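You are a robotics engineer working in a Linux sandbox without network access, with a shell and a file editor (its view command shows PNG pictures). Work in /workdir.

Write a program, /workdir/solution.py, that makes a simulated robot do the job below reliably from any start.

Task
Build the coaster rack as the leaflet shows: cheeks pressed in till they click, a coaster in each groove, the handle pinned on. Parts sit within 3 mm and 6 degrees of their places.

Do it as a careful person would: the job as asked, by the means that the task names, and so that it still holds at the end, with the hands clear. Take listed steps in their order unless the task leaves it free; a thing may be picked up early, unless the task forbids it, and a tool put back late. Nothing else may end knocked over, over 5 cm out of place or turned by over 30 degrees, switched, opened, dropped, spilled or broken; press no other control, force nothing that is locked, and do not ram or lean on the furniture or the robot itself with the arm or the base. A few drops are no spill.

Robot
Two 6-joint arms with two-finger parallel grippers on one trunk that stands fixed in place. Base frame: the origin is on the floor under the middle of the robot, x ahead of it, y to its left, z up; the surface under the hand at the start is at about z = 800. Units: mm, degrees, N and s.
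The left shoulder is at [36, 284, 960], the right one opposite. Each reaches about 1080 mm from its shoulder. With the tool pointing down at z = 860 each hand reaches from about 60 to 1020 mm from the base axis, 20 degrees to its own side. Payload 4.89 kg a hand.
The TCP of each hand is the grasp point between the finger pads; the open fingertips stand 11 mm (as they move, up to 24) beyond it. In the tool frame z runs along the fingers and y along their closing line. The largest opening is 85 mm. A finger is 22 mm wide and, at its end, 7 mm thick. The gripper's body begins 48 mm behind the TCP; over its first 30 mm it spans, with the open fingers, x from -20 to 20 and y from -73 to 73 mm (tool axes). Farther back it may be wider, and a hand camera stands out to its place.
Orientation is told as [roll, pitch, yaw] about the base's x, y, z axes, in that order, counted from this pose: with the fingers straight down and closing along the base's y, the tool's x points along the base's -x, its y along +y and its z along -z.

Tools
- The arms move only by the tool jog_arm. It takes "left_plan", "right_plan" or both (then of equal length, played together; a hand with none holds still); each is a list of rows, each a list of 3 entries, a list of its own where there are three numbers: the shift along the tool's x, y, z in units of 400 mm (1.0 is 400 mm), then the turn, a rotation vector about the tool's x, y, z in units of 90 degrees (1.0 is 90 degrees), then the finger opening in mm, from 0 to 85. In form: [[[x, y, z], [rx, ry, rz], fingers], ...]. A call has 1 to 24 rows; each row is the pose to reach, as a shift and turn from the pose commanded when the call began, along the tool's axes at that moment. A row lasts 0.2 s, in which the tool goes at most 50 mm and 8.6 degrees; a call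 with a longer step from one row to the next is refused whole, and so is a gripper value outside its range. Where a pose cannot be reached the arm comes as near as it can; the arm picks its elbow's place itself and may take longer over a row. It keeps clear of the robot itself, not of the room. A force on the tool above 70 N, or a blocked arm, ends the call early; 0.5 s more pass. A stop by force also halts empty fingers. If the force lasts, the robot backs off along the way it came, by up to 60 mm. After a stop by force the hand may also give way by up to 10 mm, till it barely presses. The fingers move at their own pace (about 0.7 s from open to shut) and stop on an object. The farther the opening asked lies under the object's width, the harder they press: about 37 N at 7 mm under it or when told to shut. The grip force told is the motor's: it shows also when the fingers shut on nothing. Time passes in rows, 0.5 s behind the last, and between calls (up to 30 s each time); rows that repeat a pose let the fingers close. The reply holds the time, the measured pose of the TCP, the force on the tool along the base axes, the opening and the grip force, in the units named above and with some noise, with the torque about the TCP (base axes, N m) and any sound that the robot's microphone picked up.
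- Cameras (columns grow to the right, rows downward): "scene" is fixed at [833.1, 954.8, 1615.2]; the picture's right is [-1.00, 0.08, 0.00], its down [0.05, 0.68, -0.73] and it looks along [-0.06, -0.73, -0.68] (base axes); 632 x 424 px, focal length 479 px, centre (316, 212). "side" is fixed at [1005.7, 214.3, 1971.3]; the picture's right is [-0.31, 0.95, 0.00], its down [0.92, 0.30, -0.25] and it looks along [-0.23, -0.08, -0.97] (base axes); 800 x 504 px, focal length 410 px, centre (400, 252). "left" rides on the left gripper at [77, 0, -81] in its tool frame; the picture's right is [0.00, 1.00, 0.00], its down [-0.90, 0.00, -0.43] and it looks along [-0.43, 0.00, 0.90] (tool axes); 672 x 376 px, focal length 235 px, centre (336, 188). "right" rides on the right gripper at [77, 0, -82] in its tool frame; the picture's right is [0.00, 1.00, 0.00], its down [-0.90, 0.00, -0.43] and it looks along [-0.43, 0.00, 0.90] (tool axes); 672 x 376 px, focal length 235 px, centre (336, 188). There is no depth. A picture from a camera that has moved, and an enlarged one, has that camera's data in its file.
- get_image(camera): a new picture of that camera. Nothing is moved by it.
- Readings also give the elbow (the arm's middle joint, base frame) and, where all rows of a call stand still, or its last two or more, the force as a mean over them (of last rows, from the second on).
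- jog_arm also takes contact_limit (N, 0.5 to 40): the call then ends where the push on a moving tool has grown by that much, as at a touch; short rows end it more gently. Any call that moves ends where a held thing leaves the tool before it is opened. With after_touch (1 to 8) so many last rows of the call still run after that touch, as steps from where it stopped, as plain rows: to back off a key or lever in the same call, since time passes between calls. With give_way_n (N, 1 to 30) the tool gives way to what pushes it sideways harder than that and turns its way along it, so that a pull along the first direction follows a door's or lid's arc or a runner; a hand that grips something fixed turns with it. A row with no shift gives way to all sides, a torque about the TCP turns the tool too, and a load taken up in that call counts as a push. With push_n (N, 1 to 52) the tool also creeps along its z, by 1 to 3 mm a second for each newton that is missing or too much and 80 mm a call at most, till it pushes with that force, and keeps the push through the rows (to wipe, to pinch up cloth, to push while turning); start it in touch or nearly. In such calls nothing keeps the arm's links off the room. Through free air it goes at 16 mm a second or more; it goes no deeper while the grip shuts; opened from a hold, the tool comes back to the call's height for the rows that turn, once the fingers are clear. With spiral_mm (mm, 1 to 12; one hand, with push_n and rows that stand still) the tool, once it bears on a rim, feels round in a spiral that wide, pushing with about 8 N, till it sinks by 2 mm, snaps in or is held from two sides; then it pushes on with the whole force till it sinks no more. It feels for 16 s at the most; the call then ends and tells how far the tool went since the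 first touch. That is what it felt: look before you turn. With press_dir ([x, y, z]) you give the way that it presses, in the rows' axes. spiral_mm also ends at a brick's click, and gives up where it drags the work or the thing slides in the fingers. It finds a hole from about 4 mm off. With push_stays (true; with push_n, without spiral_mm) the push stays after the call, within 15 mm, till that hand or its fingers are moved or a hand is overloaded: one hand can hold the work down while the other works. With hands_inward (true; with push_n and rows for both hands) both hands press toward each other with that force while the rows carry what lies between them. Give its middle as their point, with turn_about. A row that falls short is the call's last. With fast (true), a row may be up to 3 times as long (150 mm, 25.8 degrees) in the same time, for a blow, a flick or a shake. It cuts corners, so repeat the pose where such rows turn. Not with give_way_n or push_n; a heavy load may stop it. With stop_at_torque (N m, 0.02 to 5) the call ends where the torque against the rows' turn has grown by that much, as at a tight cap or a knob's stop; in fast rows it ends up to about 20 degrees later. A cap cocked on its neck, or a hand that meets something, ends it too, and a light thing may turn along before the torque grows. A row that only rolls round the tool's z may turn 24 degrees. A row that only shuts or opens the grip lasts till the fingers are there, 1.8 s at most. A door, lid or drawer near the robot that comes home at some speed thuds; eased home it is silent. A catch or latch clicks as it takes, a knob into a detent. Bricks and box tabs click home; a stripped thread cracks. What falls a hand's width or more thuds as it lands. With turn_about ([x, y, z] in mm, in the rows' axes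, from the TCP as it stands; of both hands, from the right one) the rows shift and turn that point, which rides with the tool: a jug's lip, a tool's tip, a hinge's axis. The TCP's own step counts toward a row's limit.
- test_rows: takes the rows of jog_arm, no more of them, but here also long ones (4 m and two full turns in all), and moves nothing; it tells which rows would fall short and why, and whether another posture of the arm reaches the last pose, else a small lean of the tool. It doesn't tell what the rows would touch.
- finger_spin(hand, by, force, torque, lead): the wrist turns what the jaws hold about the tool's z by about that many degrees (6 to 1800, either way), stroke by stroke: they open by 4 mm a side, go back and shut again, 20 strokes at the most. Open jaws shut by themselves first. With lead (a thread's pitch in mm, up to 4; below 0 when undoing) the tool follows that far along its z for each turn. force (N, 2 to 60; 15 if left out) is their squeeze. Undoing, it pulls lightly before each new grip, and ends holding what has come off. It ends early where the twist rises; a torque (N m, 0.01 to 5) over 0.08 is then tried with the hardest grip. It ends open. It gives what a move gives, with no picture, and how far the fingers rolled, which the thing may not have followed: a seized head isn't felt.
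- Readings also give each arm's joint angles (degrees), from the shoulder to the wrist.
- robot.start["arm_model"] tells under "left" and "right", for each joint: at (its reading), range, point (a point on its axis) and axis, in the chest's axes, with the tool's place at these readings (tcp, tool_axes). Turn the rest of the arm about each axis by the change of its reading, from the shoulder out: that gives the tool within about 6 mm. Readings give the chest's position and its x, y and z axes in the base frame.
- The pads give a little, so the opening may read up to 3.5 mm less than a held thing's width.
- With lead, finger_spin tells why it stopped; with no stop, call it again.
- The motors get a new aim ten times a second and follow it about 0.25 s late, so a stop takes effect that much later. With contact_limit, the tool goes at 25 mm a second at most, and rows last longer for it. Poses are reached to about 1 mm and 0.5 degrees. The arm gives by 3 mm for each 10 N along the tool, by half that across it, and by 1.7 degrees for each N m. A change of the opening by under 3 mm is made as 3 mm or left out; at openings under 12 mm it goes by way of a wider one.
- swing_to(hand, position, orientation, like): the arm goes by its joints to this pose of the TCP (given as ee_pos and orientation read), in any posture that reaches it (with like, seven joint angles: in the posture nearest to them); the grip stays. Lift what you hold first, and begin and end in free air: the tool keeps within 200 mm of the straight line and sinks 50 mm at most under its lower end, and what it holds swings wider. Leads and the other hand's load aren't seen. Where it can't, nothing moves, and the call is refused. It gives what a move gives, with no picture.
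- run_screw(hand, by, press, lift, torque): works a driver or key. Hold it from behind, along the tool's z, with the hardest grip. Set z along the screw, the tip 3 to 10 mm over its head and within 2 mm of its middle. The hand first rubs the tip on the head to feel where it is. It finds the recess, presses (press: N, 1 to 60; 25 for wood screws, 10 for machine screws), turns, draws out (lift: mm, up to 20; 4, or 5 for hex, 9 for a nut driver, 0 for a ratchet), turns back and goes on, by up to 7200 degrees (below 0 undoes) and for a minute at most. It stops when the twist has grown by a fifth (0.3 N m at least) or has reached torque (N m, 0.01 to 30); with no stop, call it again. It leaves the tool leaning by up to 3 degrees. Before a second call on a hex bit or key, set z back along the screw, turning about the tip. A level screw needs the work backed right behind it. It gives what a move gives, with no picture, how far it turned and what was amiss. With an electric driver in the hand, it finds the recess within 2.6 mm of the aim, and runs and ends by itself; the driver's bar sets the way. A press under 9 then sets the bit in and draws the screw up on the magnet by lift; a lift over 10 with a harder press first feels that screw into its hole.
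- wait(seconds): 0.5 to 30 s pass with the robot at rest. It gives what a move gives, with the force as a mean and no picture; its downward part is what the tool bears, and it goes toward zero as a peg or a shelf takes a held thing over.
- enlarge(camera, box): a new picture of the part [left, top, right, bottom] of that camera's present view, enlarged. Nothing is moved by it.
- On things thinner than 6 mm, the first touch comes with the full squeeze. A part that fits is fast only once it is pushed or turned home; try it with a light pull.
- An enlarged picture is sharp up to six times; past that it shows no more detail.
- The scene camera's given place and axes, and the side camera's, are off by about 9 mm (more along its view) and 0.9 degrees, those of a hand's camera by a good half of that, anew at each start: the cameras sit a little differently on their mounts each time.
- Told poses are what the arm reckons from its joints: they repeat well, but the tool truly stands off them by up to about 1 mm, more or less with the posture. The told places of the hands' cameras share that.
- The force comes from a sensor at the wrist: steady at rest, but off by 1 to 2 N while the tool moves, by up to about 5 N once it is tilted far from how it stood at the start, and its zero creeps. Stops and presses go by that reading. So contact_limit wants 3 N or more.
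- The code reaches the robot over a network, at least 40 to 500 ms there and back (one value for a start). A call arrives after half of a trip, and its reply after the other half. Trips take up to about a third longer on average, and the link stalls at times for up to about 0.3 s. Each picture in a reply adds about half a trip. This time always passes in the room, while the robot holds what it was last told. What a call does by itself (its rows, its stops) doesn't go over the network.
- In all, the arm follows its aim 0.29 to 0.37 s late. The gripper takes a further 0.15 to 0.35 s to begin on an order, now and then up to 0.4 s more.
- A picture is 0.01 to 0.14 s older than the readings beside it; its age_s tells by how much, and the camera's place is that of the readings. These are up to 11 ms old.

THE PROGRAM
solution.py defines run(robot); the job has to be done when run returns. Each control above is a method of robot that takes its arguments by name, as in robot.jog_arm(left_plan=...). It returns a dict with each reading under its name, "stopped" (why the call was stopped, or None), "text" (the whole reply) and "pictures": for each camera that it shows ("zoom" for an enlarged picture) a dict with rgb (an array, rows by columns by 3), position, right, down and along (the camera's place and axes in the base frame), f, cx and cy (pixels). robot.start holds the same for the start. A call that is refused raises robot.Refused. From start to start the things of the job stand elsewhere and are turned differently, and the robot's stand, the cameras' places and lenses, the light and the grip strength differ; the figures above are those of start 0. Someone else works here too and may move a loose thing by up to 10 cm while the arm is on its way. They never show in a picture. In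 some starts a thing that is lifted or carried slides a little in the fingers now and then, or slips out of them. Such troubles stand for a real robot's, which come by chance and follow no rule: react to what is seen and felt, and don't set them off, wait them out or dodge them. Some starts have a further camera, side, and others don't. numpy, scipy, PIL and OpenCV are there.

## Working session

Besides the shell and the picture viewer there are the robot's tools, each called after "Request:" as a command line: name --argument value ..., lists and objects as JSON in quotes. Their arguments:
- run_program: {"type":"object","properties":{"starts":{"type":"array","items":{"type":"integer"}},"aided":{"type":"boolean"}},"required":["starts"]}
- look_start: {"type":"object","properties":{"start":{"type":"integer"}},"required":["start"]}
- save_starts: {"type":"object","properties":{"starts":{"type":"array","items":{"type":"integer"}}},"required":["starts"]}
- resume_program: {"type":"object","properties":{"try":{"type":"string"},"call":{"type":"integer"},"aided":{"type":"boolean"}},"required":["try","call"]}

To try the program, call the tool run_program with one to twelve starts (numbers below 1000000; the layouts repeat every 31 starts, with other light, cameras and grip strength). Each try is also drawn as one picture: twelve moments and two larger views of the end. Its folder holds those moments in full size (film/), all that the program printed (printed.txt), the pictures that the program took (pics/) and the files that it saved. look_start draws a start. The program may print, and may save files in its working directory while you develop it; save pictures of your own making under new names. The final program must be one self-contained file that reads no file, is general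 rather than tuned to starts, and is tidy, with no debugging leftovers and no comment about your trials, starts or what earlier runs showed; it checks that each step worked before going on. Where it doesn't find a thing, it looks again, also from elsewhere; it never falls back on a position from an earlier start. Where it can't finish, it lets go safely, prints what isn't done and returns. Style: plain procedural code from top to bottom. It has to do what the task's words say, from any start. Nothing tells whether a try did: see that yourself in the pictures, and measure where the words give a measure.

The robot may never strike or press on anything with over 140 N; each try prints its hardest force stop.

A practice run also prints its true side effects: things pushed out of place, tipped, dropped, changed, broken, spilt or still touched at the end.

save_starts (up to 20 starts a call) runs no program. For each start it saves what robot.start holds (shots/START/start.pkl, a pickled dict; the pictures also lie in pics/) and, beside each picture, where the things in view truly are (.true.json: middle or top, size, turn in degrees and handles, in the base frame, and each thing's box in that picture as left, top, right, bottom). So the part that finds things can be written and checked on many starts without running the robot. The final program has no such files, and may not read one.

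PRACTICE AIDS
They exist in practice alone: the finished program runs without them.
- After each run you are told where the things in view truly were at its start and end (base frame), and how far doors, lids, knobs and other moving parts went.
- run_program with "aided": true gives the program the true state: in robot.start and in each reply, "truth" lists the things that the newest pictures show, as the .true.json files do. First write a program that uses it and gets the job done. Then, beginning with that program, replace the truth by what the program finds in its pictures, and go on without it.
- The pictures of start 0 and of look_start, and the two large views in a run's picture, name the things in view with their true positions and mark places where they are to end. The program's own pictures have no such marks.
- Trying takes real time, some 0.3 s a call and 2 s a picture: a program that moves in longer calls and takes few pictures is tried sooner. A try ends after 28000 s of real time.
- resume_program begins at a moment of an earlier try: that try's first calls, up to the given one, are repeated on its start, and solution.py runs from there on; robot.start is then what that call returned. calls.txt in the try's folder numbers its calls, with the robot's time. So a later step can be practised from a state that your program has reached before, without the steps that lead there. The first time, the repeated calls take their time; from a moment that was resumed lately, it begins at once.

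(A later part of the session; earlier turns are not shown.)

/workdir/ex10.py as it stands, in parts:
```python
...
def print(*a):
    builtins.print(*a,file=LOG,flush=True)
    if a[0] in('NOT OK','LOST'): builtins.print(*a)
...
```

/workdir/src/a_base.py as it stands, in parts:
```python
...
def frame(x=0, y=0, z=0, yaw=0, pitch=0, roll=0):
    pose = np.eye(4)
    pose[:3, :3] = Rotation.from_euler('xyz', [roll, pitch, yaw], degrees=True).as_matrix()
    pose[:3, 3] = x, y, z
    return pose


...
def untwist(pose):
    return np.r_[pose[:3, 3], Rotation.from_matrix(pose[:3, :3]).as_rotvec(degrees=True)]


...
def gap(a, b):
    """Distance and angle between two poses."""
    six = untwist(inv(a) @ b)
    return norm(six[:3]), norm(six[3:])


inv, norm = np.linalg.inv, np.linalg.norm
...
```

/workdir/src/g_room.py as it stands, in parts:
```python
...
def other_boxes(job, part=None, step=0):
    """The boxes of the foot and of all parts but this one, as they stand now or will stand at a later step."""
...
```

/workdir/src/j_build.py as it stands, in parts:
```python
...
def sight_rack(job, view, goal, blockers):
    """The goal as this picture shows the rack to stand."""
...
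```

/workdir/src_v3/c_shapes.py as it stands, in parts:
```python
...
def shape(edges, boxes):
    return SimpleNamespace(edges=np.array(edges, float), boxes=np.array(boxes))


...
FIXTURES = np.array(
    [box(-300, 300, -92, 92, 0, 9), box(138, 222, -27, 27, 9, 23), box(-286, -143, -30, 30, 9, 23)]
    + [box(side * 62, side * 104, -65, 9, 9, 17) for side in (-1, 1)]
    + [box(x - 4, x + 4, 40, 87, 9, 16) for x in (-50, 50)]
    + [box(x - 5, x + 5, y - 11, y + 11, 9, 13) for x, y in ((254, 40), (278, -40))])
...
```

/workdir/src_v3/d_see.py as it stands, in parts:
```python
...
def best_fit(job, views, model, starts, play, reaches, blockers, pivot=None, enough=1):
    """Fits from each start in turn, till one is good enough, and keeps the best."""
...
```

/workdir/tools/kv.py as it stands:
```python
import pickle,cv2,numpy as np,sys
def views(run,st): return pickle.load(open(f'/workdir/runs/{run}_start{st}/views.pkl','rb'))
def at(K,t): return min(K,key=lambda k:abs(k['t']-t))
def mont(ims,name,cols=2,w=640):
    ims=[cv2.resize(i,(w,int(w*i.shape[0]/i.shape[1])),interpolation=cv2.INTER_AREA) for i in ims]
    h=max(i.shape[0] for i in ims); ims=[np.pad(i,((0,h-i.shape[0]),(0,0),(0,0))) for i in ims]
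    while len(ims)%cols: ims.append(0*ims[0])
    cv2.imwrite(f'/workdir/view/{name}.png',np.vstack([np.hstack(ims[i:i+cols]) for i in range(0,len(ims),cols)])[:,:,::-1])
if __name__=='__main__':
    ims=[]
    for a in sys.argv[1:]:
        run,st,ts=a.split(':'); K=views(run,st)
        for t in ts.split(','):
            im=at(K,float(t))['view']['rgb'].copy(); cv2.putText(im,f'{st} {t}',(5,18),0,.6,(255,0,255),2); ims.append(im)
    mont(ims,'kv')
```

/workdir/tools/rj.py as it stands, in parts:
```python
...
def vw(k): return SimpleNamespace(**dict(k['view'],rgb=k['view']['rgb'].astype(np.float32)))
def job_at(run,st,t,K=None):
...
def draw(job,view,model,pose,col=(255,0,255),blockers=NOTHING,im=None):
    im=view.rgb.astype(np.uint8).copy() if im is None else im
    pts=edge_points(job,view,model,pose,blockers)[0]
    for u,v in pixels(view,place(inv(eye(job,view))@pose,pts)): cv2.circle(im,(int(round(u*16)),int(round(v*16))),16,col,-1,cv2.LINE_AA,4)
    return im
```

```bash
cd /workdir; cat src/g_* src/h_*
```

```text
# ---------------------------------------------------------------- room to move

# To be kept clear of: the leaflet's stand at one end of the board, and the tray, press and post behind it.
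SURROUNDINGS = np.array(
    [box(-620, -319, y, 440, 0, 1.73 * (y + 125)) for y in range(-123, 30, 3)]
    + [box(-319, -53, 159, 440, 0, 46), box(-620, 700, 295, 440, 0, 220), box(135, 200, 146, 440, 0, 9),
       box(168, 199, 149, 440, 0, 40), box(260, 360, 156, 440, 0, 8), box(238, 376, 166, 440, 0, 48),
       box(140, 250, 186, 440, 0, 215), box(135, 700, 200, 440, 0, 220), box(374, 700, 165, 440, 0, 250),
       box(422, 700, 115, 440, 0, 700), box(438, 700, 78, 440, 0, 700)])
MAP_CORNER, MAP_SIZE = np.array([-620, -440]), np.array([1320, 880])
BALL = 52 * np.array([place(frame(yaw=yaw, pitch=pitch), -UP) for yaw in range(0, 360, 45) for pitch in (15, 50, 90)])


def other_boxes(job, part=None, step=0):
    """The boxes of the foot and of all parts but this one, as they stand now or will stand at a later step."""
    boxes = [FOOT_HOME @ FOOT.boxes]
    for other in job.parts:
        pose = other.pose
        if other.step < step and not other.done and other.kind is not PIN_KIND:
            pose = other.goals[0]
        if other is not part and pose is not None:
            boxes.append(pose @ other.kind.shape.boxes)
    return np.concatenate(boxes)


def make_room(*boxes):
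    """Height maps of the workplace with these boxes, in millimetre cells, widened by several margins."""
    heights = np.zeros(MAP_SIZE[::-1], np.float32)
    for corners in sorted((place(cube, CORNERS) for cube in np.concatenate([SURROUNDINGS, FIXTURES, *boxes])),
                          key=lambda corners: corners[:, 2].max()):
        outline = cv2.convexHull(np.round(corners[:, :2] - MAP_CORNER).astype(np.int32))
        cv2.fillConvexPoly(heights, outline, corners[:, 2].max())
    return {margin: (cv2.erode if margin < 0 else cv2.dilate)(
        heights, cv2.getStructuringElement(cv2.MORPH_ELLIPSE, (2 * abs(margin) + 1,) * 2)) for margin in (-2, 0, 1, 3, 6, 12)}


def heights_at(heights, points):
    cells = np.clip(np.round(points[..., :2] - MAP_CORNER).astype(int), 0, MAP_SIZE - 1)
    return heights[cells[..., 1], cells[..., 0]]


def sunk(heights, points):
    """By how much the points would have to rise to be above the heights."""
    return (heights_at(heights, points) - points[..., 2]).max(-1)


def crowding(room, points):
    """What it costs to have the points there: nothing in the open, without limit where they touch."""
    cost = 0
    for margin, tighter in ((12, .7), (6, 2), (3, 5), (1, np.inf)):
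        if sunk(room[margin], points) < -1.5:
            break
        cost = tighter
    return cost


def arm_cloud(job, joints):
    """Points under the forearm and the wrist."""
    tool, points, _ = arm_chain(job, joints)
    spine = [*points[3:6], place(tool, [0, 0, -242]), place(tool, [0, 0, -190])]
    centres = np.concatenate([np.linspace(a, b, int(norm(b - a) / 30) + 2) for a, b in zip(spine, spine[1:])])
    return (centres[:, None] + BALL).reshape(-1, 3)


def reachable(job, room, tool, rise=50, leeway=0):
    """Whether the arm has room and reach for this pose and for one above it."""
    for pose in (tool, shifted(tool, UP * rise)):
        joints = solve_joints(job, pose, leeway)
        if joints is None or sunk(room[6], arm_cloud(job, joints)) > leeway:
            return False
    return True


def travel(job, pose, opening=None):
    """Takes the empty hand up, over whatever is in its way and down to the pose."""
    room, start = make_room(other_boxes(job)), job.aim[job.side]
    hand = hand_cloud(job.opening[job.side], opening or job.opening[job.side])
    for margin in (12, 3):
        height = 200 if gap(start, pose)[0] > 40 else 0
        while height < 450:
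            first, last = (raised(job, end, height) if end[2, 3] < height else end for end in (start, pose))
            way = swing(job, first, last)
            if way is None:
                break
            lack = max(sunk(room[margin], np.concatenate([place(tool, hand), arm_cloud(job, joints)]))
                       for tool, joints in zip(*way))
            if lack < -12:
                if start[2, 3] < height and not jog(job, [first], hold=0):
                    return False
                return jog(job, way[0] + [pose], opening, free=True)
            height = max(height, min(start[2, 3], pose[2, 3])) + lack + 18
    return False


def seats(kind, pose, loosely):
    """The poses that count as this one with the part's top up; loosely, also those askew to it.

    Each comes with how the part would still be turned against it in the shut fingers, and with a cost.
    """
    free = kind.askew[0][0]
    for twin in (pose @ turn for turn in kind.twins):
        roll = np.degrees(np.arcsin(np.clip(twin[2, 1], -1, 1)))
        if twin[2, 2] > .6:
            for give, yaw in itertools.product(*kind.askew) if loosely else [(free, 0)]:
                ease = np.clip(roll, -give, give)
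                if give == free or abs(roll) > give - 4:
                    yield (twin @ frame(roll=-ease, yaw=yaw), inv(frame(roll=np.clip(ease, -free, free) - ease, yaw=yaw)),
                           (abs(ease) + abs(yaw)) / 8 + abs(roll - ease) / 20)


def bite(kind, grip):
    """How far the pads reach down the part's two sides, at the least."""
    points = place(grip, kind.cloud)
    points = points[abs(points[:, 0]) < 11]
    points = points[points[:, 2] < finger_reach(kind.width) + 4]
    if not len(points):
        return 0
    sides = [points[side * points[:, 1] > (side * points[:, 1]).max() - .7, 2].min() for side in (-1, 1)]
    return finger_reach(kind.width) - max(sides)


def plan_hold(job, kind, pose, room, goals=(), dearest=np.inf, like=None):
    """The best way to take a part that lies at the pose, such that it can be let go at one of the goals; or None.

    Without goals the part is only to be moved aside, and the fingers may sit askew on it.
    With like, they are to close the same way as those of that pose.
    """
    options, ends, holds = [], {}, [hold for hold in kind.holds if hold.cost < dearest]
    for (seat, askew, seat_cost), (number, hold) in itertools.product(seats(kind, pose, not goals), enumerate(holds)):
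        tool = seat @ hold.pose
        if like is not None and tool[:3, 1] @ like[:3, 1] < .9:
            continue
        cost = hold.cost + seat_cost + crowding(room, place(tool, hand_cloud(hold.opening, kind.width)))
        if not goals:
            options.append((cost + hold.jut / 2, tool, hold, askew, None))
        for which, goal in enumerate(goals if cost < np.inf else ()):
            if (number, which) not in ends:
                ends[number, which] = crowding(room, place(goal @ hold.pose, hand_cloud(kind.width + 4)))
            options.append((cost + ends[number, which] + sum(np.divide(gap(seat, goal), (600, 150))), tool, hold, askew, goal))
    for cost, tool, hold, askew, goal in sorted((option for option in options if option[0] < np.inf), key=lambda option: option[0]):
        grip = inv(hold.pose) if goals else inv(tool) @ pose
        if (bite(kind, inv(hold.pose) @ askew) >= kind.bite and reachable(job, room, tool, 50 if goals else 22)
                and (not goals or suits(job, kind, room, goal, grip))):
            return SimpleNamespace(cost=cost, tool=tool, opening=hold.opening, grip=grip, goal=goal)
    return None


def led_up(kind, goal):
    """Where a part waits before it goes home."""
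    return goal @ frame(*-kind.way * kind.lead)


def suits(job, kind, room, goal, grip, leeway=0):
    """Whether a part that is held so can be brought to the goal and let go there."""
    tool = goal @ inv(grip)
    return (sunk(room[0], place(tool, hand_cloud(kind.width + 4))) < 0 and reachable(job, room, tool, 50, leeway)
            and reachable(job, room, led_up(kind, goal) @ inv(grip), 15, leeway))


def resting(kind, ground, pose, leans=None):
    """The pose that a part at this place and heading comes to rest in."""
    poses = [frame(*pose[:2, 3], 0, heading_of(pose), pitch, roll) for pitch, roll in itertools.product(*leans or kind.leans)]
    poses = [shifted(pose, UP * sunk(ground, place(pose, kind.cloud))) for pose in poses]
    return min(poses, key=lambda pose: place(pose, kind.cloud.mean(0))[2])


# ---------------------------------------------------------------- looking for things

def corners_of(kind, pose):
    return np.concatenate([place(pose @ cube, CORNERS) for cube in kind.shape.boxes])


def snap(job, points=None, margin=0):
    """A picture from the working hand; with points, enlarged on them and a margin (mm) round them."""
    if points is None:
        reply = job.robot.get_image(camera=job.side)
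    else:
        seen = place(inv(measured(job) @ job.mount @ job.lens), (points[:, None] + margin * CORNERS).reshape(-1, 3))
        spots, size = pixels(job.wide, seen), np.array(job.wide.rgb.shape[1::-1])
        low, high = np.clip(spots.min(0), 0, size), np.clip(spots.max(0), 0, size)
        half = size / 2 * np.clip(((high - low) / size).max(), 1 / 5, 1)
        middle = np.clip((low + high) / 2, half, size - half)
        reply = job.robot.enlarge(camera=job.side, box=[int(edge) for edge in (*middle - half, *middle + half)])
    view = make_view(reply['pictures'][job.side if points is None else 'zoom'])
    view.hand = view.camera @ inv(job.mount) @ hand_boxes(job.reading[job.side + '_gripper_width'])
    job.reading = dict(job.reading, truth=reply.get('truth'), t=reply.get('t', job.reading['t']))  #DEV
    keep(job, view)  #DEV
    return view


def go_over(job, target, distance, heading=90, leans=(0, -10, -20, -30, 12)):
    """Takes the hand's camera to where it sees the target from about this far, clear of the fingers."""
    room = make_room(other_boxes(job))
    for lean in leans:
        pose = frame(*target, heading, lean) @ DOWN @ frame(.122 * distance - 77, 0, 81 - .993 * distance)
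        if not crowding(room, place(pose, hand_cloud(85))) and reachable(job, room, pose, 0) and travel(job, pose):
            return True
    return False


def move_origin(job, pose):
    """From now on, poses count from this place and heading."""
    pose = frame(*pose[:3, 3], heading_of(pose))
    job.origin = job.origin @ pose
    job.aim = {side: inv(pose) @ aim for side, aim in job.aim.items()}


def kit_guesses(job, cameras):
    """Where the kit may be, in the base frame, by new pictures of these cameras; the likeliest first."""
    guesses = []
    for camera in cameras:
        view = make_view(job.robot.get_image(camera=camera)['pictures'][camera])
        guesses += sweep(job, [view], KIT_MARKS, inv(job.origin) @ frame(550, 100, BENCH_HEIGHT), (550, 800), 8,
                         range(-180, 180, 5), count=2, apart=120)
    note(job, 'guesses', [(untwist(job.origin @ pose)[[0, 1, 5]].round(), round(score, 2)) for pose, score in guesses])  #DEV
    return [job.origin @ pose for pose, score in sorted(guesses, key=lambda guess: -guess[1]) if score > .15]


def find_kit(job):
    """Puts the origin on the kit's board, as a look from above it shows it."""
    fixed = [camera for camera in ('scene', 'side') if camera in job.robot.start['pictures']]
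    for cameras in (fixed, [job.side] + fixed):
        for guess in kit_guesses(job, cameras):
            move_origin(job, inv(job.origin) @ guess)
            if go_over(job, (20, -30, 10), 420):
                (pose, score), = sweep(job, [snap(job)], KIT_MARKS, np.eye(4), (180, 180), 3, range(-18, 19, 2))
                note(job, 'kit', untwist(pose), score)  #DEV
                if score > .5:
                    return move_origin(job, pose)
    raise Stuck('the kit was not found')


def survey(job, places=((-170, -10), (40, -10), (180, -10), (320, -10))):
    return [snap(job) for x, y in places if go_over(job, (x, y, 10), 350)]


def calibrate(job):
    """Fixes the board's place and the camera's seat on the hand from views all round the kit; returns those views."""
    views = survey(job)
    for heading, leans, distance in ((180, (-25, -12), 300), (90, (0, -10, 10), 290), (0, (-25, -12), 300)):
        if go_over(job, (0, -28, 29), distance, heading, leans):
            views += [snap(job), snap(job, place(FOOT_HOME @ FOOT.boxes[0], CORNERS), 30)]
    starts = [frame(x, y) for x, y in ((0, 0), (5, 0), (-5, 0), (10, 6), (-10, -6), (-10, 6), (10, -6), (18, 0), (-18, 0))]
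    sightings = []
    for view in views:
        pose, support = best_fit(job, [view], KIT, starts, [12, 12, 12, .7, .7, 2], (14, 8, 6, 4, 3, 2, 1.5, 1),
                                 FIXTURES, FOOT_HOME, enough=.8)
        note(job, 'sighting', untwist(pose), support)  #DEV
        if support > .6:
            points = edge_points(job, view, KIT, pose, FIXTURES)[0]
            points = points[::len(points) // 40 + 1]
            sightings.append((view, points, pixels(view, place(inv(eye(job, view)) @ pose, points))))
    play, lens_play = np.array([12, 12, 8, .03, .03, 2]), np.array([5, 5, 5, .7, .7, .7])

    def misses(change):
        board, lens = twist(change[:6] * play), twist(change[6:] * lens_play)
        return np.concatenate([(pixels(view, place(inv(eye(job, view) @ lens) @ board, points)) - spots).ravel()
                               * 250 / view.f for view, points, spots in sightings] + [change])

    change = least_squares(misses, np.zeros(12), loss='soft_l1').x
    job.lens = job.lens @ twist(change[6:] * lens_play)
    pose, support = fit(job, views, KIT, twist(change[:6] * play), play, (2, 1.5, 1, 1), FIXTURES, lens_play=lens_play)
    move_origin(job, pose)
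    note(job, 'calibrated', untwist(pose), support, untwist(job.lens), len(views))  #DEV
    if support < .5:
        raise Stuck('the kit does not look as the leaflet shows it')
    return views


def colour_places(job, part, views, centre, half):
    """Places round centre where the views show something of the part's colour and outline."""
    found = sweep(job, views, part.kind.marks, centre, half, 2, range(0, 360, 6), other_boxes(job, part), count=2)
    note(job, 'colours', part.kind.name, [(untwist(pose)[[0, 1, 5]].round(), round(score, 2)) for pose, score in found])  #DEV
    return [pose for pose, score in found if score > .25]


def spot(job, part, views):
    """Rough poses of the part anywhere on the free stretch of the bench."""
    ground = make_room(other_boxes(job, part))[0]
    return [resting(part.kind, ground, pose) for pose in colour_places(job, part, views, frame(40, 5), (356, 146))]


def look_closely(job, part):
    """Measures the part's pose from two sides, if it is at or near where it is thought to be."""
    kind, views, blockers = part.kind, [], np.concatenate([FIXTURES, other_boxes(job, part)])
    top = place(part.pose, kind.cloud[::7]) + UP * 2
    middle = top.mean(0) * [1, 1, 0] + UP * max(10, top[:, 2].mean() - 30)
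    shifts = [np.array([x, y, 0]) for y in (-20, -70, 30) for x in (50, -50, 0, 100, -100)]
    shifts.sort(key=lambda shift: round(5 * hidden(top, middle + shift + UP * 290, blockers[len(FIXTURES):]).mean()))
    taken = []
    for shift in shifts:
        if len(views) < 2 and all(norm(shift - other) > 85 for other in taken) and go_over(job, middle + shift, 290):
            taken.append(shift)
            views.append(snap(job, corners_of(kind, part.pose), 28))
    if len(views) < 2:
        return False
    room, starts = make_room(other_boxes(job, part)), [part.pose]
    for near in colour_places(job, part, views, frame(*part.pose[:2, 3]), (40, 40))[:1]:
        for x, y in ((0, 0), (0, 3), (0, -3), (4, 0), (-4, 0)):
            starts += [resting(kind, room[0], near @ frame(x, y))]
        starts += [resting(kind, room[0], near, ([pitch], [roll])) for pitch in kind.leans[0][::3] for roll in kind.leans[1][::2]]
    pose, support = best_fit(job, views, kind.shape, starts, [6, 6, 6, 12, 8, 8], (4, 3, 2, 1.5, 1, .7), blockers, enough=.85)
    note(job, 'closely', kind.name, told(job, part, pose), round(support, 2))  #DEV
    if support > .5:
        under = sunk(room[-2], place(pose, kind.cloud))
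        part.pose, part.sure = shifted(pose, UP * under) if 1 < under < 6 and not kind.stands else pose, True
    return part.sure


def locate(job, part):
    """Finds a part whose pose is in doubt: where it was, else anywhere on the bench, from two sets of viewpoints."""
    if part.pose is not None and look_closely(job, part):
        return
    for places in (((-170, -10), (40, -10), (180, -10), (320, -10)), ((300, 70), (110, 80), (-120, 70), (-60, -90), (240, -90))):
        part.pose = None
        for part.pose in spot(job, part, survey(job, places)):
            if look_closely(job, part):
                return
    part.pose = None
    raise Stuck(f'a {part.kind.name} was not found')
```

```bash
cd /workdir; cat src/i_* src/z_*; cat t24.py; cat tools/rj.py
```

```text
# ---------------------------------------------------------------- carrying

LANE, CLEARANCE = 4, 10


def lane_heights(heights, points, xs, ys):
    """For each place of the grid, the least height at which the points, set there, are over the heights."""
    points = points[np.argsort(points[:, 2])]
    cells, lowest = np.unique(2 * np.round(points[:, :2] / 2).astype(int), axis=0, return_index=True)
    need = np.full((len(ys), len(xs)), -np.inf, np.float32)
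    for (i, j), z in zip(cells + np.round([xs[0], ys[0]]).astype(int) - MAP_CORNER, points[lowest, 2].tolist()):
        np.maximum(need, heights[j::LANE, i::LANE][:len(ys), :len(xs)] - z, out=need)
    return need


def cheapest_ways(need, toll, source):
    """The cost of the way from the source to each place of the grid, and the place before it on that way."""
    index = np.arange(need.size).reshape(need.shape)
    pairs = ((index[:, :-1], index[:, 1:]), (index[:-1], index[1:]), (index[:-1, :-1], index[1:, 1:]), (index[:-1, 1:], index[1:, :-1]))
    a, b = (np.concatenate([pair[end].ravel() for pair in pairs]) for end in (0, 1))
    length = LANE * np.hypot(*np.subtract(np.divmod(a, need.shape[1]), np.divmod(b, need.shape[1])))
    cost = length * (toll.flat[a] + toll.flat[b]) / 2 + 2 * abs(need.flat[a] - need.flat[b])
    return dijkstra(coo_matrix((cost, (a, b)), (need.size,) * 2), False, source, True)


def low_way(job, part, target):
    """Poses that take the held part to the target along the lowest lanes, so that it has not far to fall."""
    kind, start, room = part.kind, job.aim[job.side] @ job.grip, make_room(other_boxes(job, part))
    tools = swing(job, job.aim[job.side], target @ inv(job.grip))
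    if tools is None:
        return None
    turns = [shifted(pose, -pose[:3, 3]) for pose in [start] + [tool @ job.grip for tool in tools[0]]]
    if gap(turns[0], turns[-1])[1] < 10:
        turns = [turns[0], turns[-1]]
    angle = sum(gap(a, b)[1] for a, b in zip(turns, turns[1:]))
    body = np.concatenate([kind.cloud, place(inv(job.grip), hand_cloud(kind.width))])
    xs = np.arange(-330 + target[0, 3] % LANE - 2, 400, LANE)
    ys = np.arange(-152 + target[1, 3] % LANE, 152, LANE)
    x, y = np.meshgrid(xs, ys)
    stages = []
    for group in (turns[:1], turns, turns[-1:]):
        points = np.concatenate([place(turn, body) for turn in group])
        need, wide = (lane_heights(room[margin], points, xs, ys) for margin in (3, 12))
        over = need + CLEARANCE + job.headroom
        wrists = [place(turn @ inv(job.grip), [0, 0, -242]) - shoulder(job) for turn in group]
        spans = np.array([norm(np.dstack([x, y, over]) + wrist, axis=2) for wrist in wrists])
        brink = sum(np.maximum(0, excess) for excess in (-85 - y, 5 * (-112 - y), y - 110, x - 350, spans.max(0) - 875))
        beyond = np.maximum(0, np.maximum(330 - spans.min(0), spans.max(0) - 905))
        stages.append((over, 1 + (need + wide + 2 * points[:, 2].min()) / 20 + brink / 6 + 5 * beyond))
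    (first, first_toll), (turning, turning_toll), (last, last_toll) = stages
    ends = [np.hypot(x - pose[0, 3], y - pose[1, 3]).argmin() for pose in (start, target)]
    (there, before), (back, after) = cheapest_ways(first, first_toll, ends[0]), cheapest_ways(last, last_toll, ends[1])
    pivot = np.argmin(there + back + (angle * turning_toll + 4 * turning - 2 * first - 2 * last).ravel())
    out, home = [pivot], [pivot]
    while out[0] != ends[0]:
        out.insert(0, before[out[0]])
    while home[-1] != ends[1]:
        home.append(after[home[-1]])
    cells = out + [pivot] * len(turns) + home
    heights = maximum_filter1d(np.r_[first.flat[out], turning.flat[[pivot] * len(turns)], last.flat[home]], 7)
    attitudes = turns[:1] * len(out) + turns + turns[-1:] * len(home)
    way = [shifted(turn, (x.flat[cell], y.flat[cell], z)) for turn, cell, z in zip(attitudes, cells, heights)]
    return [lifted(start, heights[0])] + way[2:-2] + [lifted(target, heights[-1]), target]


def strain(job):
    """The torque on the tool and the fingers' opening, each in units of what shows a snag."""
    return np.r_[np.divide(job.reading[job.side + '_wrist_torque'], .12), job.reading[job.side + '_gripper_width'] / .9]


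def carry(job, part, target):
    """Takes the held part to the target in short stretches, and backs off from anything it snags on."""
    way = low_way(job, part, target)
    if way is None:
        return False
    note(job, 'way', part.kind.name, [pose[:3, 3].round().astype(int).tolist() for pose in way[::14] + way[-1:]])  #DEV
    tools, low = [way[0] @ inv(job.grip)], -part.kind.cloud[:, 2].min() + 60
    if not jog(job, tools, step=8, hold=0):
        measure_grip(job, part)
        return False
    for pose in way[1:]:
        tools += between(tools[-1], pose @ inv(job.grip), 6)
    for high, group in itertools.groupby(tools[1:], key=lambda tool: (tool @ job.grip)[2, 3] > low):
        group, count = list(group), 20 if high else part.kind.stretch
        for first in range(0, len(group), count):
            start, before, stretch = job.aim[job.side], strain(job), group[first:first + count]
            ended = jog(job, stretch, hold=0) if high else jog(job, stretch, hold=0, contact_limit=4.5)
            if not ended or (norm(strain(job) - before) > 1 and has_shifted(job, part)):
                note(job, 'SNAG', ended, strain(job) - before, (job.aim['left'] @ job.grip)[:3, 3])  #DEV
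                if holding(job, part):
                    jog(job, between(job.aim[job.side], start, 4)[:4], step=6)
                if job.held and not ended and not has_shifted(job, part):
                    job.headroom = (job.headroom + 12) % 36
                return False
    return True


def has_shifted(job, part):
    """Whether a look shows the part to have slid in the fingers, or out of them."""
    grip = job.grip
    return measure_grip(job, part) is None or job.grip is not grip


def holding(job, part):
    return job.reading[job.side + '_gripper_width'] > part.kind.width - 5


def measure_grip(job, part, also=np.zeros((0, 3))):
    """Looks how the part sits in the fingers. Returns the picture and that pose, or None if the part is gone."""
    kind, tool = part.kind, measured(job)
    pose, pads = tool @ job.grip, tool @ frame(z=finger_reach(kind.width) - 6)
    if not holding(job, part):
        part.pose, job.held = resting(kind, make_room(other_boxes(job, part))[0], pose), None
        note(job, 'LOST', kind.name, told(job, part, pose))  #DEV
        return None
    view, blockers = snap(job, np.concatenate([corners_of(kind, pose), also]), 8), other_boxes(job, part)
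    if hidden(place(pose, kind.cloud[::9]), eye(job, view)[:3, 3], blockers).mean() > .25:
        return view, job.grip
    likely = [pose] + [square for square in [squared(pose, pads)] if gap(square, pose)[1] > 3]
    starts = [pads @ frame(0, y, z, pitch=pitch) @ inv(pads) @ start
              for z in (0, 2.5) for y in (0, 1.5, -1.5) for pitch in (0, 1, -1) for start in likely]
    seen, support = best_fit(job, [view], kind.shape, starts, [1.2, 1.5, 1.2, .8, 1, .4], (2, 1.2, .8, .6), blockers, pads, .87)
    note(job, 'grip', kind.name, untwist(inv(pads) @ seen @ inv(pose) @ pads), round(support, 2), told(job, part, seen))  #DEV
    if support < .75:
        starts = [shifted(pads @ frame(x, pitch=pitch) @ inv(pads) @ start, -UP * drop)
                  for x in (0, -4, 4) for drop in np.arange(-4, bite(kind, job.grip), 4) for start in likely
                  for pitch in (0, -2, 2, -4, 4, -6.5, 6.5, -9, 9, -12, 12, -16, 16, -21, 21, -27, 27)]
        slid, better = best_fit(job, [view], kind.shape, starts, [4, 1, 4, 2, 3, .4], (2.5, 2, 1.5, 1, .7), blockers, pads, .85)
        note(job, 'slid?', untwist(inv(pads) @ slid @ inv(pose) @ pads), round(better, 2), told(job, part, slid))  #DEV
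        if better > support + .11:
            seen, support = slid, better
    if support < .6:
        return view, job.grip
    distance, angle = gap(seen, pose)
    if distance > 3.2 or angle > 2.2:
        job.grip = inv(tool) @ seen
    if support > .8 and len(likely) == 1:
        between_pads = inv(pads) @ seen
        normal = between_pads[:3, abs(between_pads[1, :3]).argmax()]
        job.skew += (normal @ between_pads[:3, 3] / normal[1] - job.skew) / 2
    return view, inv(tool) @ seen


def squared(pose, pads):
    """The pose turned about the pads till a face of the part lies flat on them."""
    axes = (inv(pads) @ pose)[:3, :3]
    normal = axes[:, abs(axes[1]).argmax()]
    turn = np.cross(normal * np.sign(normal[1]), [0, 1, 0])
    return pads @ twist([0, 0, 0, *np.degrees(turn / np.sinc(np.arcsin(norm(turn)) / np.pi))]) @ inv(pads) @ pose


def let_go(job, part):
    """Opens the fingers a little and lifts them off the part."""
    part.pose, part.sure, job.held = measured(job) @ job.grip, False, None
    set_fingers(job, max(part.kind.width, job.reading[job.side + '_gripper_width']) + 4.5)
    start = job.aim[job.side]
    jog(job, [shifted(start, UP * 25), raised(job, start, start[2, 3] + 55)], step=15, free=True)


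def steady_spots(kind):
    """All places (x, y, z, heading) on the bench, the board and its fixtures that would bear the part."""
    (length, width), spots = kind.footprint, []
    under = np.array([(x, y, 0) for x in np.linspace(-length, length, length + 1) for y in np.linspace(-width, width, 9)])
    corners = [np.all(under[:, :2] * signs >= kind.base, axis=1) for signs in itertools.product((1, -1), repeat=2)]
    middles, bare = np.array(list(itertools.product(range(-270, 351, 10), range(-80, 121, 5), [0]))), make_room()[0]
    for yaw in range(0, 360, 90):
        heights = heights_at(bare, middles[:, None] + place(frame(yaw=yaw), under))
        tops = heights.max(1)
        steady = np.all([heights[:, corner].max(1) == tops for corner in corners], axis=0) & (tops <= kind.perch)
        spots += [(x, y, top, yaw) for (x, y, _), top in zip(middles[steady], tops[steady])]
    return spots


def free_spot(job, part, here, grip):
    """A place near here for the part, held so, and how to take it from there at its turn; or None.

    lift is how far over that place the part is to be let go, as the fingertips stand out below it.
    """
    kind = part.kind
    now, later = make_room(other_boxes(job, part)), make_room(other_boxes(job, part, part.step))
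    ground = {margin: np.maximum(now[margin], later[margin]) for margin in now}
    rest, hand = resting(kind, 0 * now[0], np.eye(4)), hand_cloud(kind.width + 8)
    heading = heading_of(here)
    spots = sorted((np.hypot(x - here[0, 3], y - here[1, 3]) / 60 + np.hypot(x, y + 28) / 200
                    + abs((yaw - heading + 180) % 360 - 180) / 45, x, y, z, yaw) for x, y, z, yaw in steady_spots(kind))
    best, limit = None, np.inf
    for cost, *spot in itertools.takewhile(lambda spot: spot[0] < limit, spots):
        pose = frame(*spot) @ rest
        cost += crowding(ground, place(pose, kind.cloud[::5] + UP * 2))
        if cost >= limit:
            continue
        lift = max(0, sunk(now[1], place(pose @ inv(grip), hand)))
        tool = shifted(pose @ inv(grip), UP * (lift + 3))
        cost += lift / 3 + crowding(now, place(tool, hand))
        if cost < limit and lift <= kind.fall and reachable(job, now, tool):
            plan = plan_hold(job, kind, pose, later, free_goals(job, part), kind.plain, tool if kind.stands else None)
            if plan and (best is None or cost + plan.cost < best.cost):
                best = SimpleNamespace(cost=cost + plan.cost, pose=pose, plan=plan, lift=lift)
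                limit = cost + min(2, plan.cost - 3)
    note(job, 'spot', kind.name, best and (round(best.cost, 1), untwist(best.pose), round(best.lift, 1)))  #DEV
    return best


def put_aside(job, part):
    """Sets the held part down on a free spot, else where it was. One that stands on edge is taken anew at once."""
    spot = free_spot(job, part, job.aim[job.side] @ job.grip, job.grip) or SimpleNamespace(pose=part.pose, plan=None, lift=0)
    if not carry(job, part, shifted(spot.pose, UP * (spot.lift + CLEARANCE))):
        return
    set_down(job, CLEARANCE + 6)
    if spot.plan is None or not part.kind.stands:
        let_go(job, part)
        part.pose = spot.pose
        return
    pose = shifted(measured(job) @ job.grip, UP * (spot.pose - measured(job) @ job.grip)[2, 3])
    set_fingers(job, part.kind.width + 7)
    jog(job, [pose @ inv(spot.pose) @ spot.plan.tool @ frame(y=-job.skew)], step=4, contact_limit=5)
    set_fingers(job, 0)
    job.grip, part.pose, part.goal = inv(measured(job)) @ pose, pose, spot.plan.goal
    jog(job, [shifted(job.aim[job.side], UP * CLEARANCE)], step=5)
    measure_grip(job, part)


def set_down(job, depth):
    """Lowers the held part till it bears on something."""
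    if not jog(job, [shifted(job.aim[job.side], -UP * depth)], step=2.5, hold=0, contact_limit=4):
        jog(job, [shifted(job.aim[job.side], UP * .8)])


def free_goals(job, part):
    return [goal for goal in part.goals if not any(other.done and gap(other.pose, goal)[0] < 10 for other in job.parts)]
import pickle  #DEV
np.set_printoptions(suppress=True, linewidth=250, precision=1)  #DEV
np.set_printoptions(legacy='1.25')  #DEV
LOG = open('log.txt', 'w'); KEPT = []  #DEV
def note(job, *a): print('%6.1f' % job.reading['t'], *[round(float(x), 2) if isinstance(x, (float, np.floating)) else x for x in a], file=LOG, flush=True)  #DEV
def keep(job, view): KEPT.append(dict(view=dict(vars(view), rgb=view.rgb.astype(np.uint8)), t=job.reading['t'], origin=job.origin, lens=job.lens, tool=measured(job), grip=getattr(job, 'grip', None), held=job.held and job.held.step, truth=job.reading.get('truth'), poses=[p.pose for p in job.parts], done=[p.done for p in job.parts], joints=job.reading['left_joint angles']))  #DEV
def dump(job): pickle.dump(KEPT, open('views.pkl', 'wb')); pickle.dump(dict(job.robot.start), open('start.pkl', 'wb'))  #DEV
def told(job, part, pose):  #DEV
    c = place(pose, [18 if part.kind is PIN_KIND else 0, 0, 0]); yaw = np.degrees(np.arctan2(pose[1, 0], pose[0, 0])); tilt = np.degrees(np.arccos(min(1, abs(pose[2, :3]).max())))  #DEV
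    s = '@%s y%.0f t%.0f' % (c.round(1), yaw, tilt); th = [t for t in job.reading.get('truth') or [] if t['name'].endswith(part.kind.name) and t['name'].startswith(('rack', 'oiled', 'tusk'))]  #DEV
    if not th: return s  #DEV
    t = min(th, key=lambda t: norm(place(inv(job.origin), t['centre']) - c)); ky = np.degrees(np.arctan2(job.origin[1, 0], job.origin[0, 0]))  #DEV
    return s + ' TRUE d%s y%.0f t%d' % (place(inv(job.origin), t['centre']) - c, (t['yaw'] - ky + 180) % 360 - 180, t['tilt'])  #DEV
def verdict(job):  #DEV
    if not job.robot.start.get('truth') or job.held or not go_over(job, (0, -28, 100), 260): return  #DEV
    th = job.robot.get_image(camera='left')['truth']; foot = [t for t in th if t['name'] == 'rack foot']  #DEV
    if not foot: return  #DEV
    F = inv(frame(*foot[0]['centre'], foot[0]['yaw'])); out = []  #DEV
    for name, goals in (('rack cheek', [(x, 0, 71) for x in (-79, 79)]), ('oiled coaster', [(x, 0, 45.5) for x in (-45, -15, 15, 45)]), ('rack handle', [(0, 0, 116)]), ('tusk pin', [(x, 0, 126.4) for x in (-84.5, 84.5)])):  #DEV
        out += [round(float(min([norm(place(F, t['centre']) - g) for t in th if t['name'] == name], default=99)), 1) for g in goals]  #DEV
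    note(job, 'VERDICT', 'ok' if max(out) < 3 else 'BAD', out)  #DEV
exec(open('tools/rj.py').read())
import re,multiprocessing
def note(*a): pass
def check(job,part,view,believed):
    kind=part.kind
    goal = sight_rack(job, view, part.goal, part.goal @ part.kind.shape.boxes)
    blockers = np.concatenate([FIXTURES, other_boxes(job, part)])
    old=fit(job, [view], part.kind.shape, goal, [2, 2, .4, .5, .7, .7], (4, 3, 2, 1.5, 1, .7), blockers)
    starts=[goal, believed]+[goal@frame(*(0,y,0)-back*kind.way) for back in (0,4,8) for y in (0,4,-4,8,-8,12,-12)]
    new=best_fit(job, [view], kind.shape, starts, [2, 2, .4, .5, .7, .7], (2.5, 2, 1.5, 1, .7), blockers, enough=.82)
    return [(untwist(inv(goal)@p),s) for p,s in (old,new)]
def one(a):
    run,st=a; K=views(run,st); out=[]
    ts=[(float(l.split()[0]),l.split()[2],l) for l in open(f'runs/{run}_start{st}/log.txt') if ' placed ' in l]
    for t,name,l in ts:
        if name=='cheek': continue
        k=[k for k in K if abs(k['t']-t)<.06][-1]
        job=job_at(run,st,t,[k]); part=next(p for p in job.parts if not p.done)
        believed=k['tool']@k['grip'] if k['held'] is not None else part.pose
        part.goal=min(part.goals,key=lambda g:gap(g,believed)[0])
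        (o,so),(n,sn)=check(job,part,vw(k),believed)
        if norm(o[:3]-n[:3])>.8 or sn<.76 or norm(n[:3])>1.8:
            out.append('%s %d %.0f %s held=%s old%s %.2f new%s %.2f  %s'%(run,st,t,name,k['held'] is not None,o[:3],so,n[:4],sn,re.sub(' +',' ',l[l.index('@'):].strip())))
    return out
with multiprocessing.Pool(2) as P:
    for o in P.map(one,[('027',s) for s in (62,70,74,63,64,67,69,72,73,76,65,83)]+[('024',26),('024',21),('023',16)]):
        for l in o: print(re.sub(' +',' ',l)[:170])
import glob,pickle,sys
sys.path.insert(0,'/workdir/tools')
exec(''.join(open(f).read() for f in sorted(glob.glob('/workdir/src/[a-y]_*.py'))))
from kv import views,at,mont
np.set_printoptions(suppress=True,linewidth=200,precision=1,legacy='1.25')
def note(job,*a): print('   ',*a)
def keep(*a): pass
def told(job,part,pose): return str(untwist(pose))
def vw(k): return SimpleNamespace(**dict(k['view'],rgb=k['view']['rgb'].astype(np.float32)))
def job_at(run,st,t,K=None):
    K=K or views(run,st); k=at(K,t)
    import os
    f=f'/workdir/runs/{run}_start{st}/start.pkl'
    start=pickle.load(open(f if os.path.exists(f) else f'/workdir/shots/{st%31}/start.pkl','rb'))
    job=begin(SimpleNamespace(start=start)); job.origin,job.lens=k['origin'],k['lens']
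    T=job.origin@k['tool']; y,p,r=Rotation.from_matrix((T@inv(DOWN))[:3,:3]).as_euler('ZYX',degrees=True)
    job.reading=dict(start); job.reading.update({'left_joint angles':k['joints'],'left_ee_pos':T[:3,3],'left_orientation':[r,p,y]})
    job.aim['left']=k['tool']; job.grip=k['grip']
    for p,pose,done in zip(job.parts,k['poses'],k['done']):
        p.pose,p.done,p.sure=pose,done,True
        if done: p.goal=min(p.goals,key=lambda g:gap(g,pose)[0])
    job.held=None if k['held'] is None else job.parts[k['held']]
    job.k=k; job.K=K
    return job
def draw(job,view,model,pose,col=(255,0,255),blockers=NOTHING,im=None):
    im=view.rgb.astype(np.uint8).copy() if im is None else im
    pts=edge_points(job,view,model,pose,blockers)[0]
    for u,v in pixels(view,place(inv(eye(job,view))@pose,pts)): cv2.circle(im,(int(round(u*16)),int(round(v*16))),16,col,-1,cv2.LINE_AA,4)
    return im
```

```bash
cd /workdir; cat > t25.py <<'EOF'
exec(open('tools/rj.py').read())
import re,multiprocessing
def note(*a): pass
def check(job,part,view):
    kind=part.kind
    goal = sight_rack(job, view, part.goal, part.goal @ part.kind.shape.boxes)
    blockers = np.concatenate([FIXTURES, other_boxes(job, part)])
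    out=[]
    for back in (0,5):
        starts=[goal@frame(*(0,y,0)-back*kind.way) for y in (0,4,-4,8,-8,12,-12)]
        p,s=best_fit(job, [view], kind.shape, starts, [2, 2, .4, .5, .7, .7], (2.5, 2, 1.5, 1, .7), blockers, enough=.8)
        out.append((untwist(inv(goal)@p),s))
    return out
def one(a):
    run,st=a; K=views(run,st); out=[]
    ts=[(float(l.split()[0]),l.split()[2],l) for l in open(f'runs/{run}_start{st}/log.txt') if ' placed ' in l]
    for t,name,l in ts:
        if name=='cheek': continue
        k=[k for k in K if abs(k['t']-t)<.06][-1]
        if k['held'] is not None: continue
        job=job_at(run,st,t,[k]); part=next(p for p in job.parts if not p.done)
        part.goal=min(part.goals,key=lambda g:gap(g,part.pose)[0])
        (o,so),(n,sn)=check(job,part,vw(k))
        if so<.8:
            out.append('%s %d %.0f %s plain%s %.2f back%s %.2f  %s'%(run,st,t,name,o[:3],so,n[:3],sn,re.sub(' +',' ',l[l.index('TRUE'):].strip()) if 'TRUE' in l else ''))
    return out
with multiprocessing.Pool(2) as P:
    for o in P.map(one,[('028',s) for s in (75,77,78,79,80,81,82,84,85,90,105,71)]):
        for l in o: print(re.sub(' +',' ',l)[:170])
EOF
time python3 t25.py
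```

```text
028 77 494 coaster plain[-0.2 -1.3 0.1] 0.76 back[-0.3 -0.9 4.8] 0.76 TRUE d[1.9 2.1 0.4] y-0 t0
028 77 496 coaster plain[ 0.1 -1.3 0. ] 0.75 back[ 0. -0.7 4.8] 0.82 TRUE d[ 2.5 1.5 -4.3] y-0 t0
028 80 547 coaster plain[-0.2 0.4 0.1] 0.78 back[-0.3 -2.5 5.2] 0.78 TRUE d[ 0.5 -1.5 -0.7] y-0 t0
028 80 549 coaster plain[-0.2 -0.4 -0. ] 0.74 back[-0.3 -2.5 5.1] 0.85 TRUE d[ 0.6 0.4 -5.6] y-0 t0
028 80 576 coaster plain[ 0.1 -0.2 0.1] 0.80 back[ 0. -2.4 5.1] 0.88 TRUE d[ 0.3 0.4 -5.7] y-0 t0
028 81 427 coaster plain[ 0.3 -0.5 -0.1] 0.75 back[ 0.4 -2.5 5. ] 0.70 TRUE d[ 0.7 -0.7 -0.2] y-0 t0
028 81 479 handle plain[-0.2 0.1 0.1] 0.76 back[-1. 0.5 4.9] 0.59 TRUE d[ 0.7 -0.7 0.2] y180 t0
028 82 456 coaster plain[-0.3 -0.6 -0.1] 0.76 back[-0.3 -2.8 5. ] 0.69 TRUE d[-1.1 0.7 -0.6] y0 t0
028 82 460 coaster plain[-0.3 0.7 -0.2] 0.74 back[-0.3 -1.4 5. ] 0.68 TRUE d[-1.2 0.4 -0.5] y0 t0
028 82 467 coaster plain[ 0.2 0.3 -0.2] 0.80 back[ 0.1 -1.9 5. ] 0.66 TRUE d[-0.6 -0.2 -0.5] y0 t0
028 84 596 handle plain[-0.2 0.3 0.1] 0.78 back[ 0.3 -0.1 4.9] 0.58 TRUE d[-0.2 2.1 0. ] y180 t0
028 85 238 coaster plain[ 0.2 0.4 -0. ] 0.79 back[-0.2 -2.6 4.8] 0.59 TRUE d[-0.5 -1.7 0.3] y0 t0
028 85 430 coaster plain[0.2 0.4 0. ] 0.71 back[-0. -1.1 4.9] 0.69 TRUE d[-0.5 -1.7 0.2] y0 t0
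028 85 438 coaster plain[ 0.4 -1.1 0. ] 0.80 back[ 0.1 -1.2 5. ] 0.60 TRUE d[-0.5 -1.1 0.2] y0 t0
028 85 442 coaster plain[-0. 0.4 0. ] 0.77 back[-0.3 -1.5 4.9] 0.72 TRUE d[-1.1 -1.8 0.2] y0 t0
028 90 493 handle plain[ 0.2 -0. 0.1] 0.79 back[-1.4 0.5 5. ] 0.58 TRUE d[1.1 0.9 0.1] y180 t0
028 105 482 coaster plain[-0.2 -1.8 0. ] 0.67 back[-0.2 -1.3 4.7] 0.86 TRUE d[ 0.2 2.8 -4.8] y1 t0
028 105 513 coaster plain[ 0.1 -1.3 0. ] 0.71 back[ 0.1 -0.9 4.7] 0.88 TRUE d[ 0.5 2.4 -4.7] y1 t0
real	0m9.791s
user	0m17.593s
sys	0m0.817s
```

```bash
cd /workdir; cat > t26.py <<'EOF'
exec(open('tools/rj.py').read())
def note(*a): pass
ims=[]
for run,st,t in (('028',105,482),('028',80,549)):
    K=views(run,st); k=min([k for k in K if k['held'] is None],key=lambda k:abs(k['t']-t-.3))
    job=job_at(run,st,k['t'],[k]); part=next(p for p in job.parts if not p.done)
    part.goal=min(part.goals,key=lambda g:gap(g,part.pose)[0]); view=vw(k); kind=part.kind
    goal = sight_rack(job, view, part.goal, part.goal @ part.kind.shape.boxes)
    blockers = np.concatenate([FIXTURES, other_boxes(job, part)])
    ims.append(view.rgb.astype(np.uint8))
    im=None
    for back,col in ((0,(0,255,0)),(5,(255,0,255))):
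        starts=[goal@frame(*(0,y,0)-back*kind.way) for y in (0,4,-4,8,-8,12,-12)]
        p,s=best_fit(job, [view], kind.shape, starts, [2, 2, .4, .5, .7, .7], (2.5, 2, 1.5, 1, .7), blockers, enough=.8)
        print(k['t'],untwist(inv(goal)@p),s)
        im=draw(job,view,kind.shape,p,col,blockers,im)
    ims.append(im)
from PIL import Image
Image.fromarray(np.vstack([np.hstack(ims[:2]),np.hstack(ims[2:])])).save('view/a.png')
EOF
python3 t26.py
```

```text
481.8 [-0.2 -1.8  0.   0.1 -0.   0.3] 0.6699389088735028
481.8 [-0.2 -1.3  4.7 -0.1 -0.   0.2] 0.856816321529523
549.1 [-0.2 -0.4 -0.  -0.  -0.  -0.2] 0.7362725203040505
549.1 [-0.3 -2.5  5.1 -0.  -0.  -0.2] 0.8459910564428941
```

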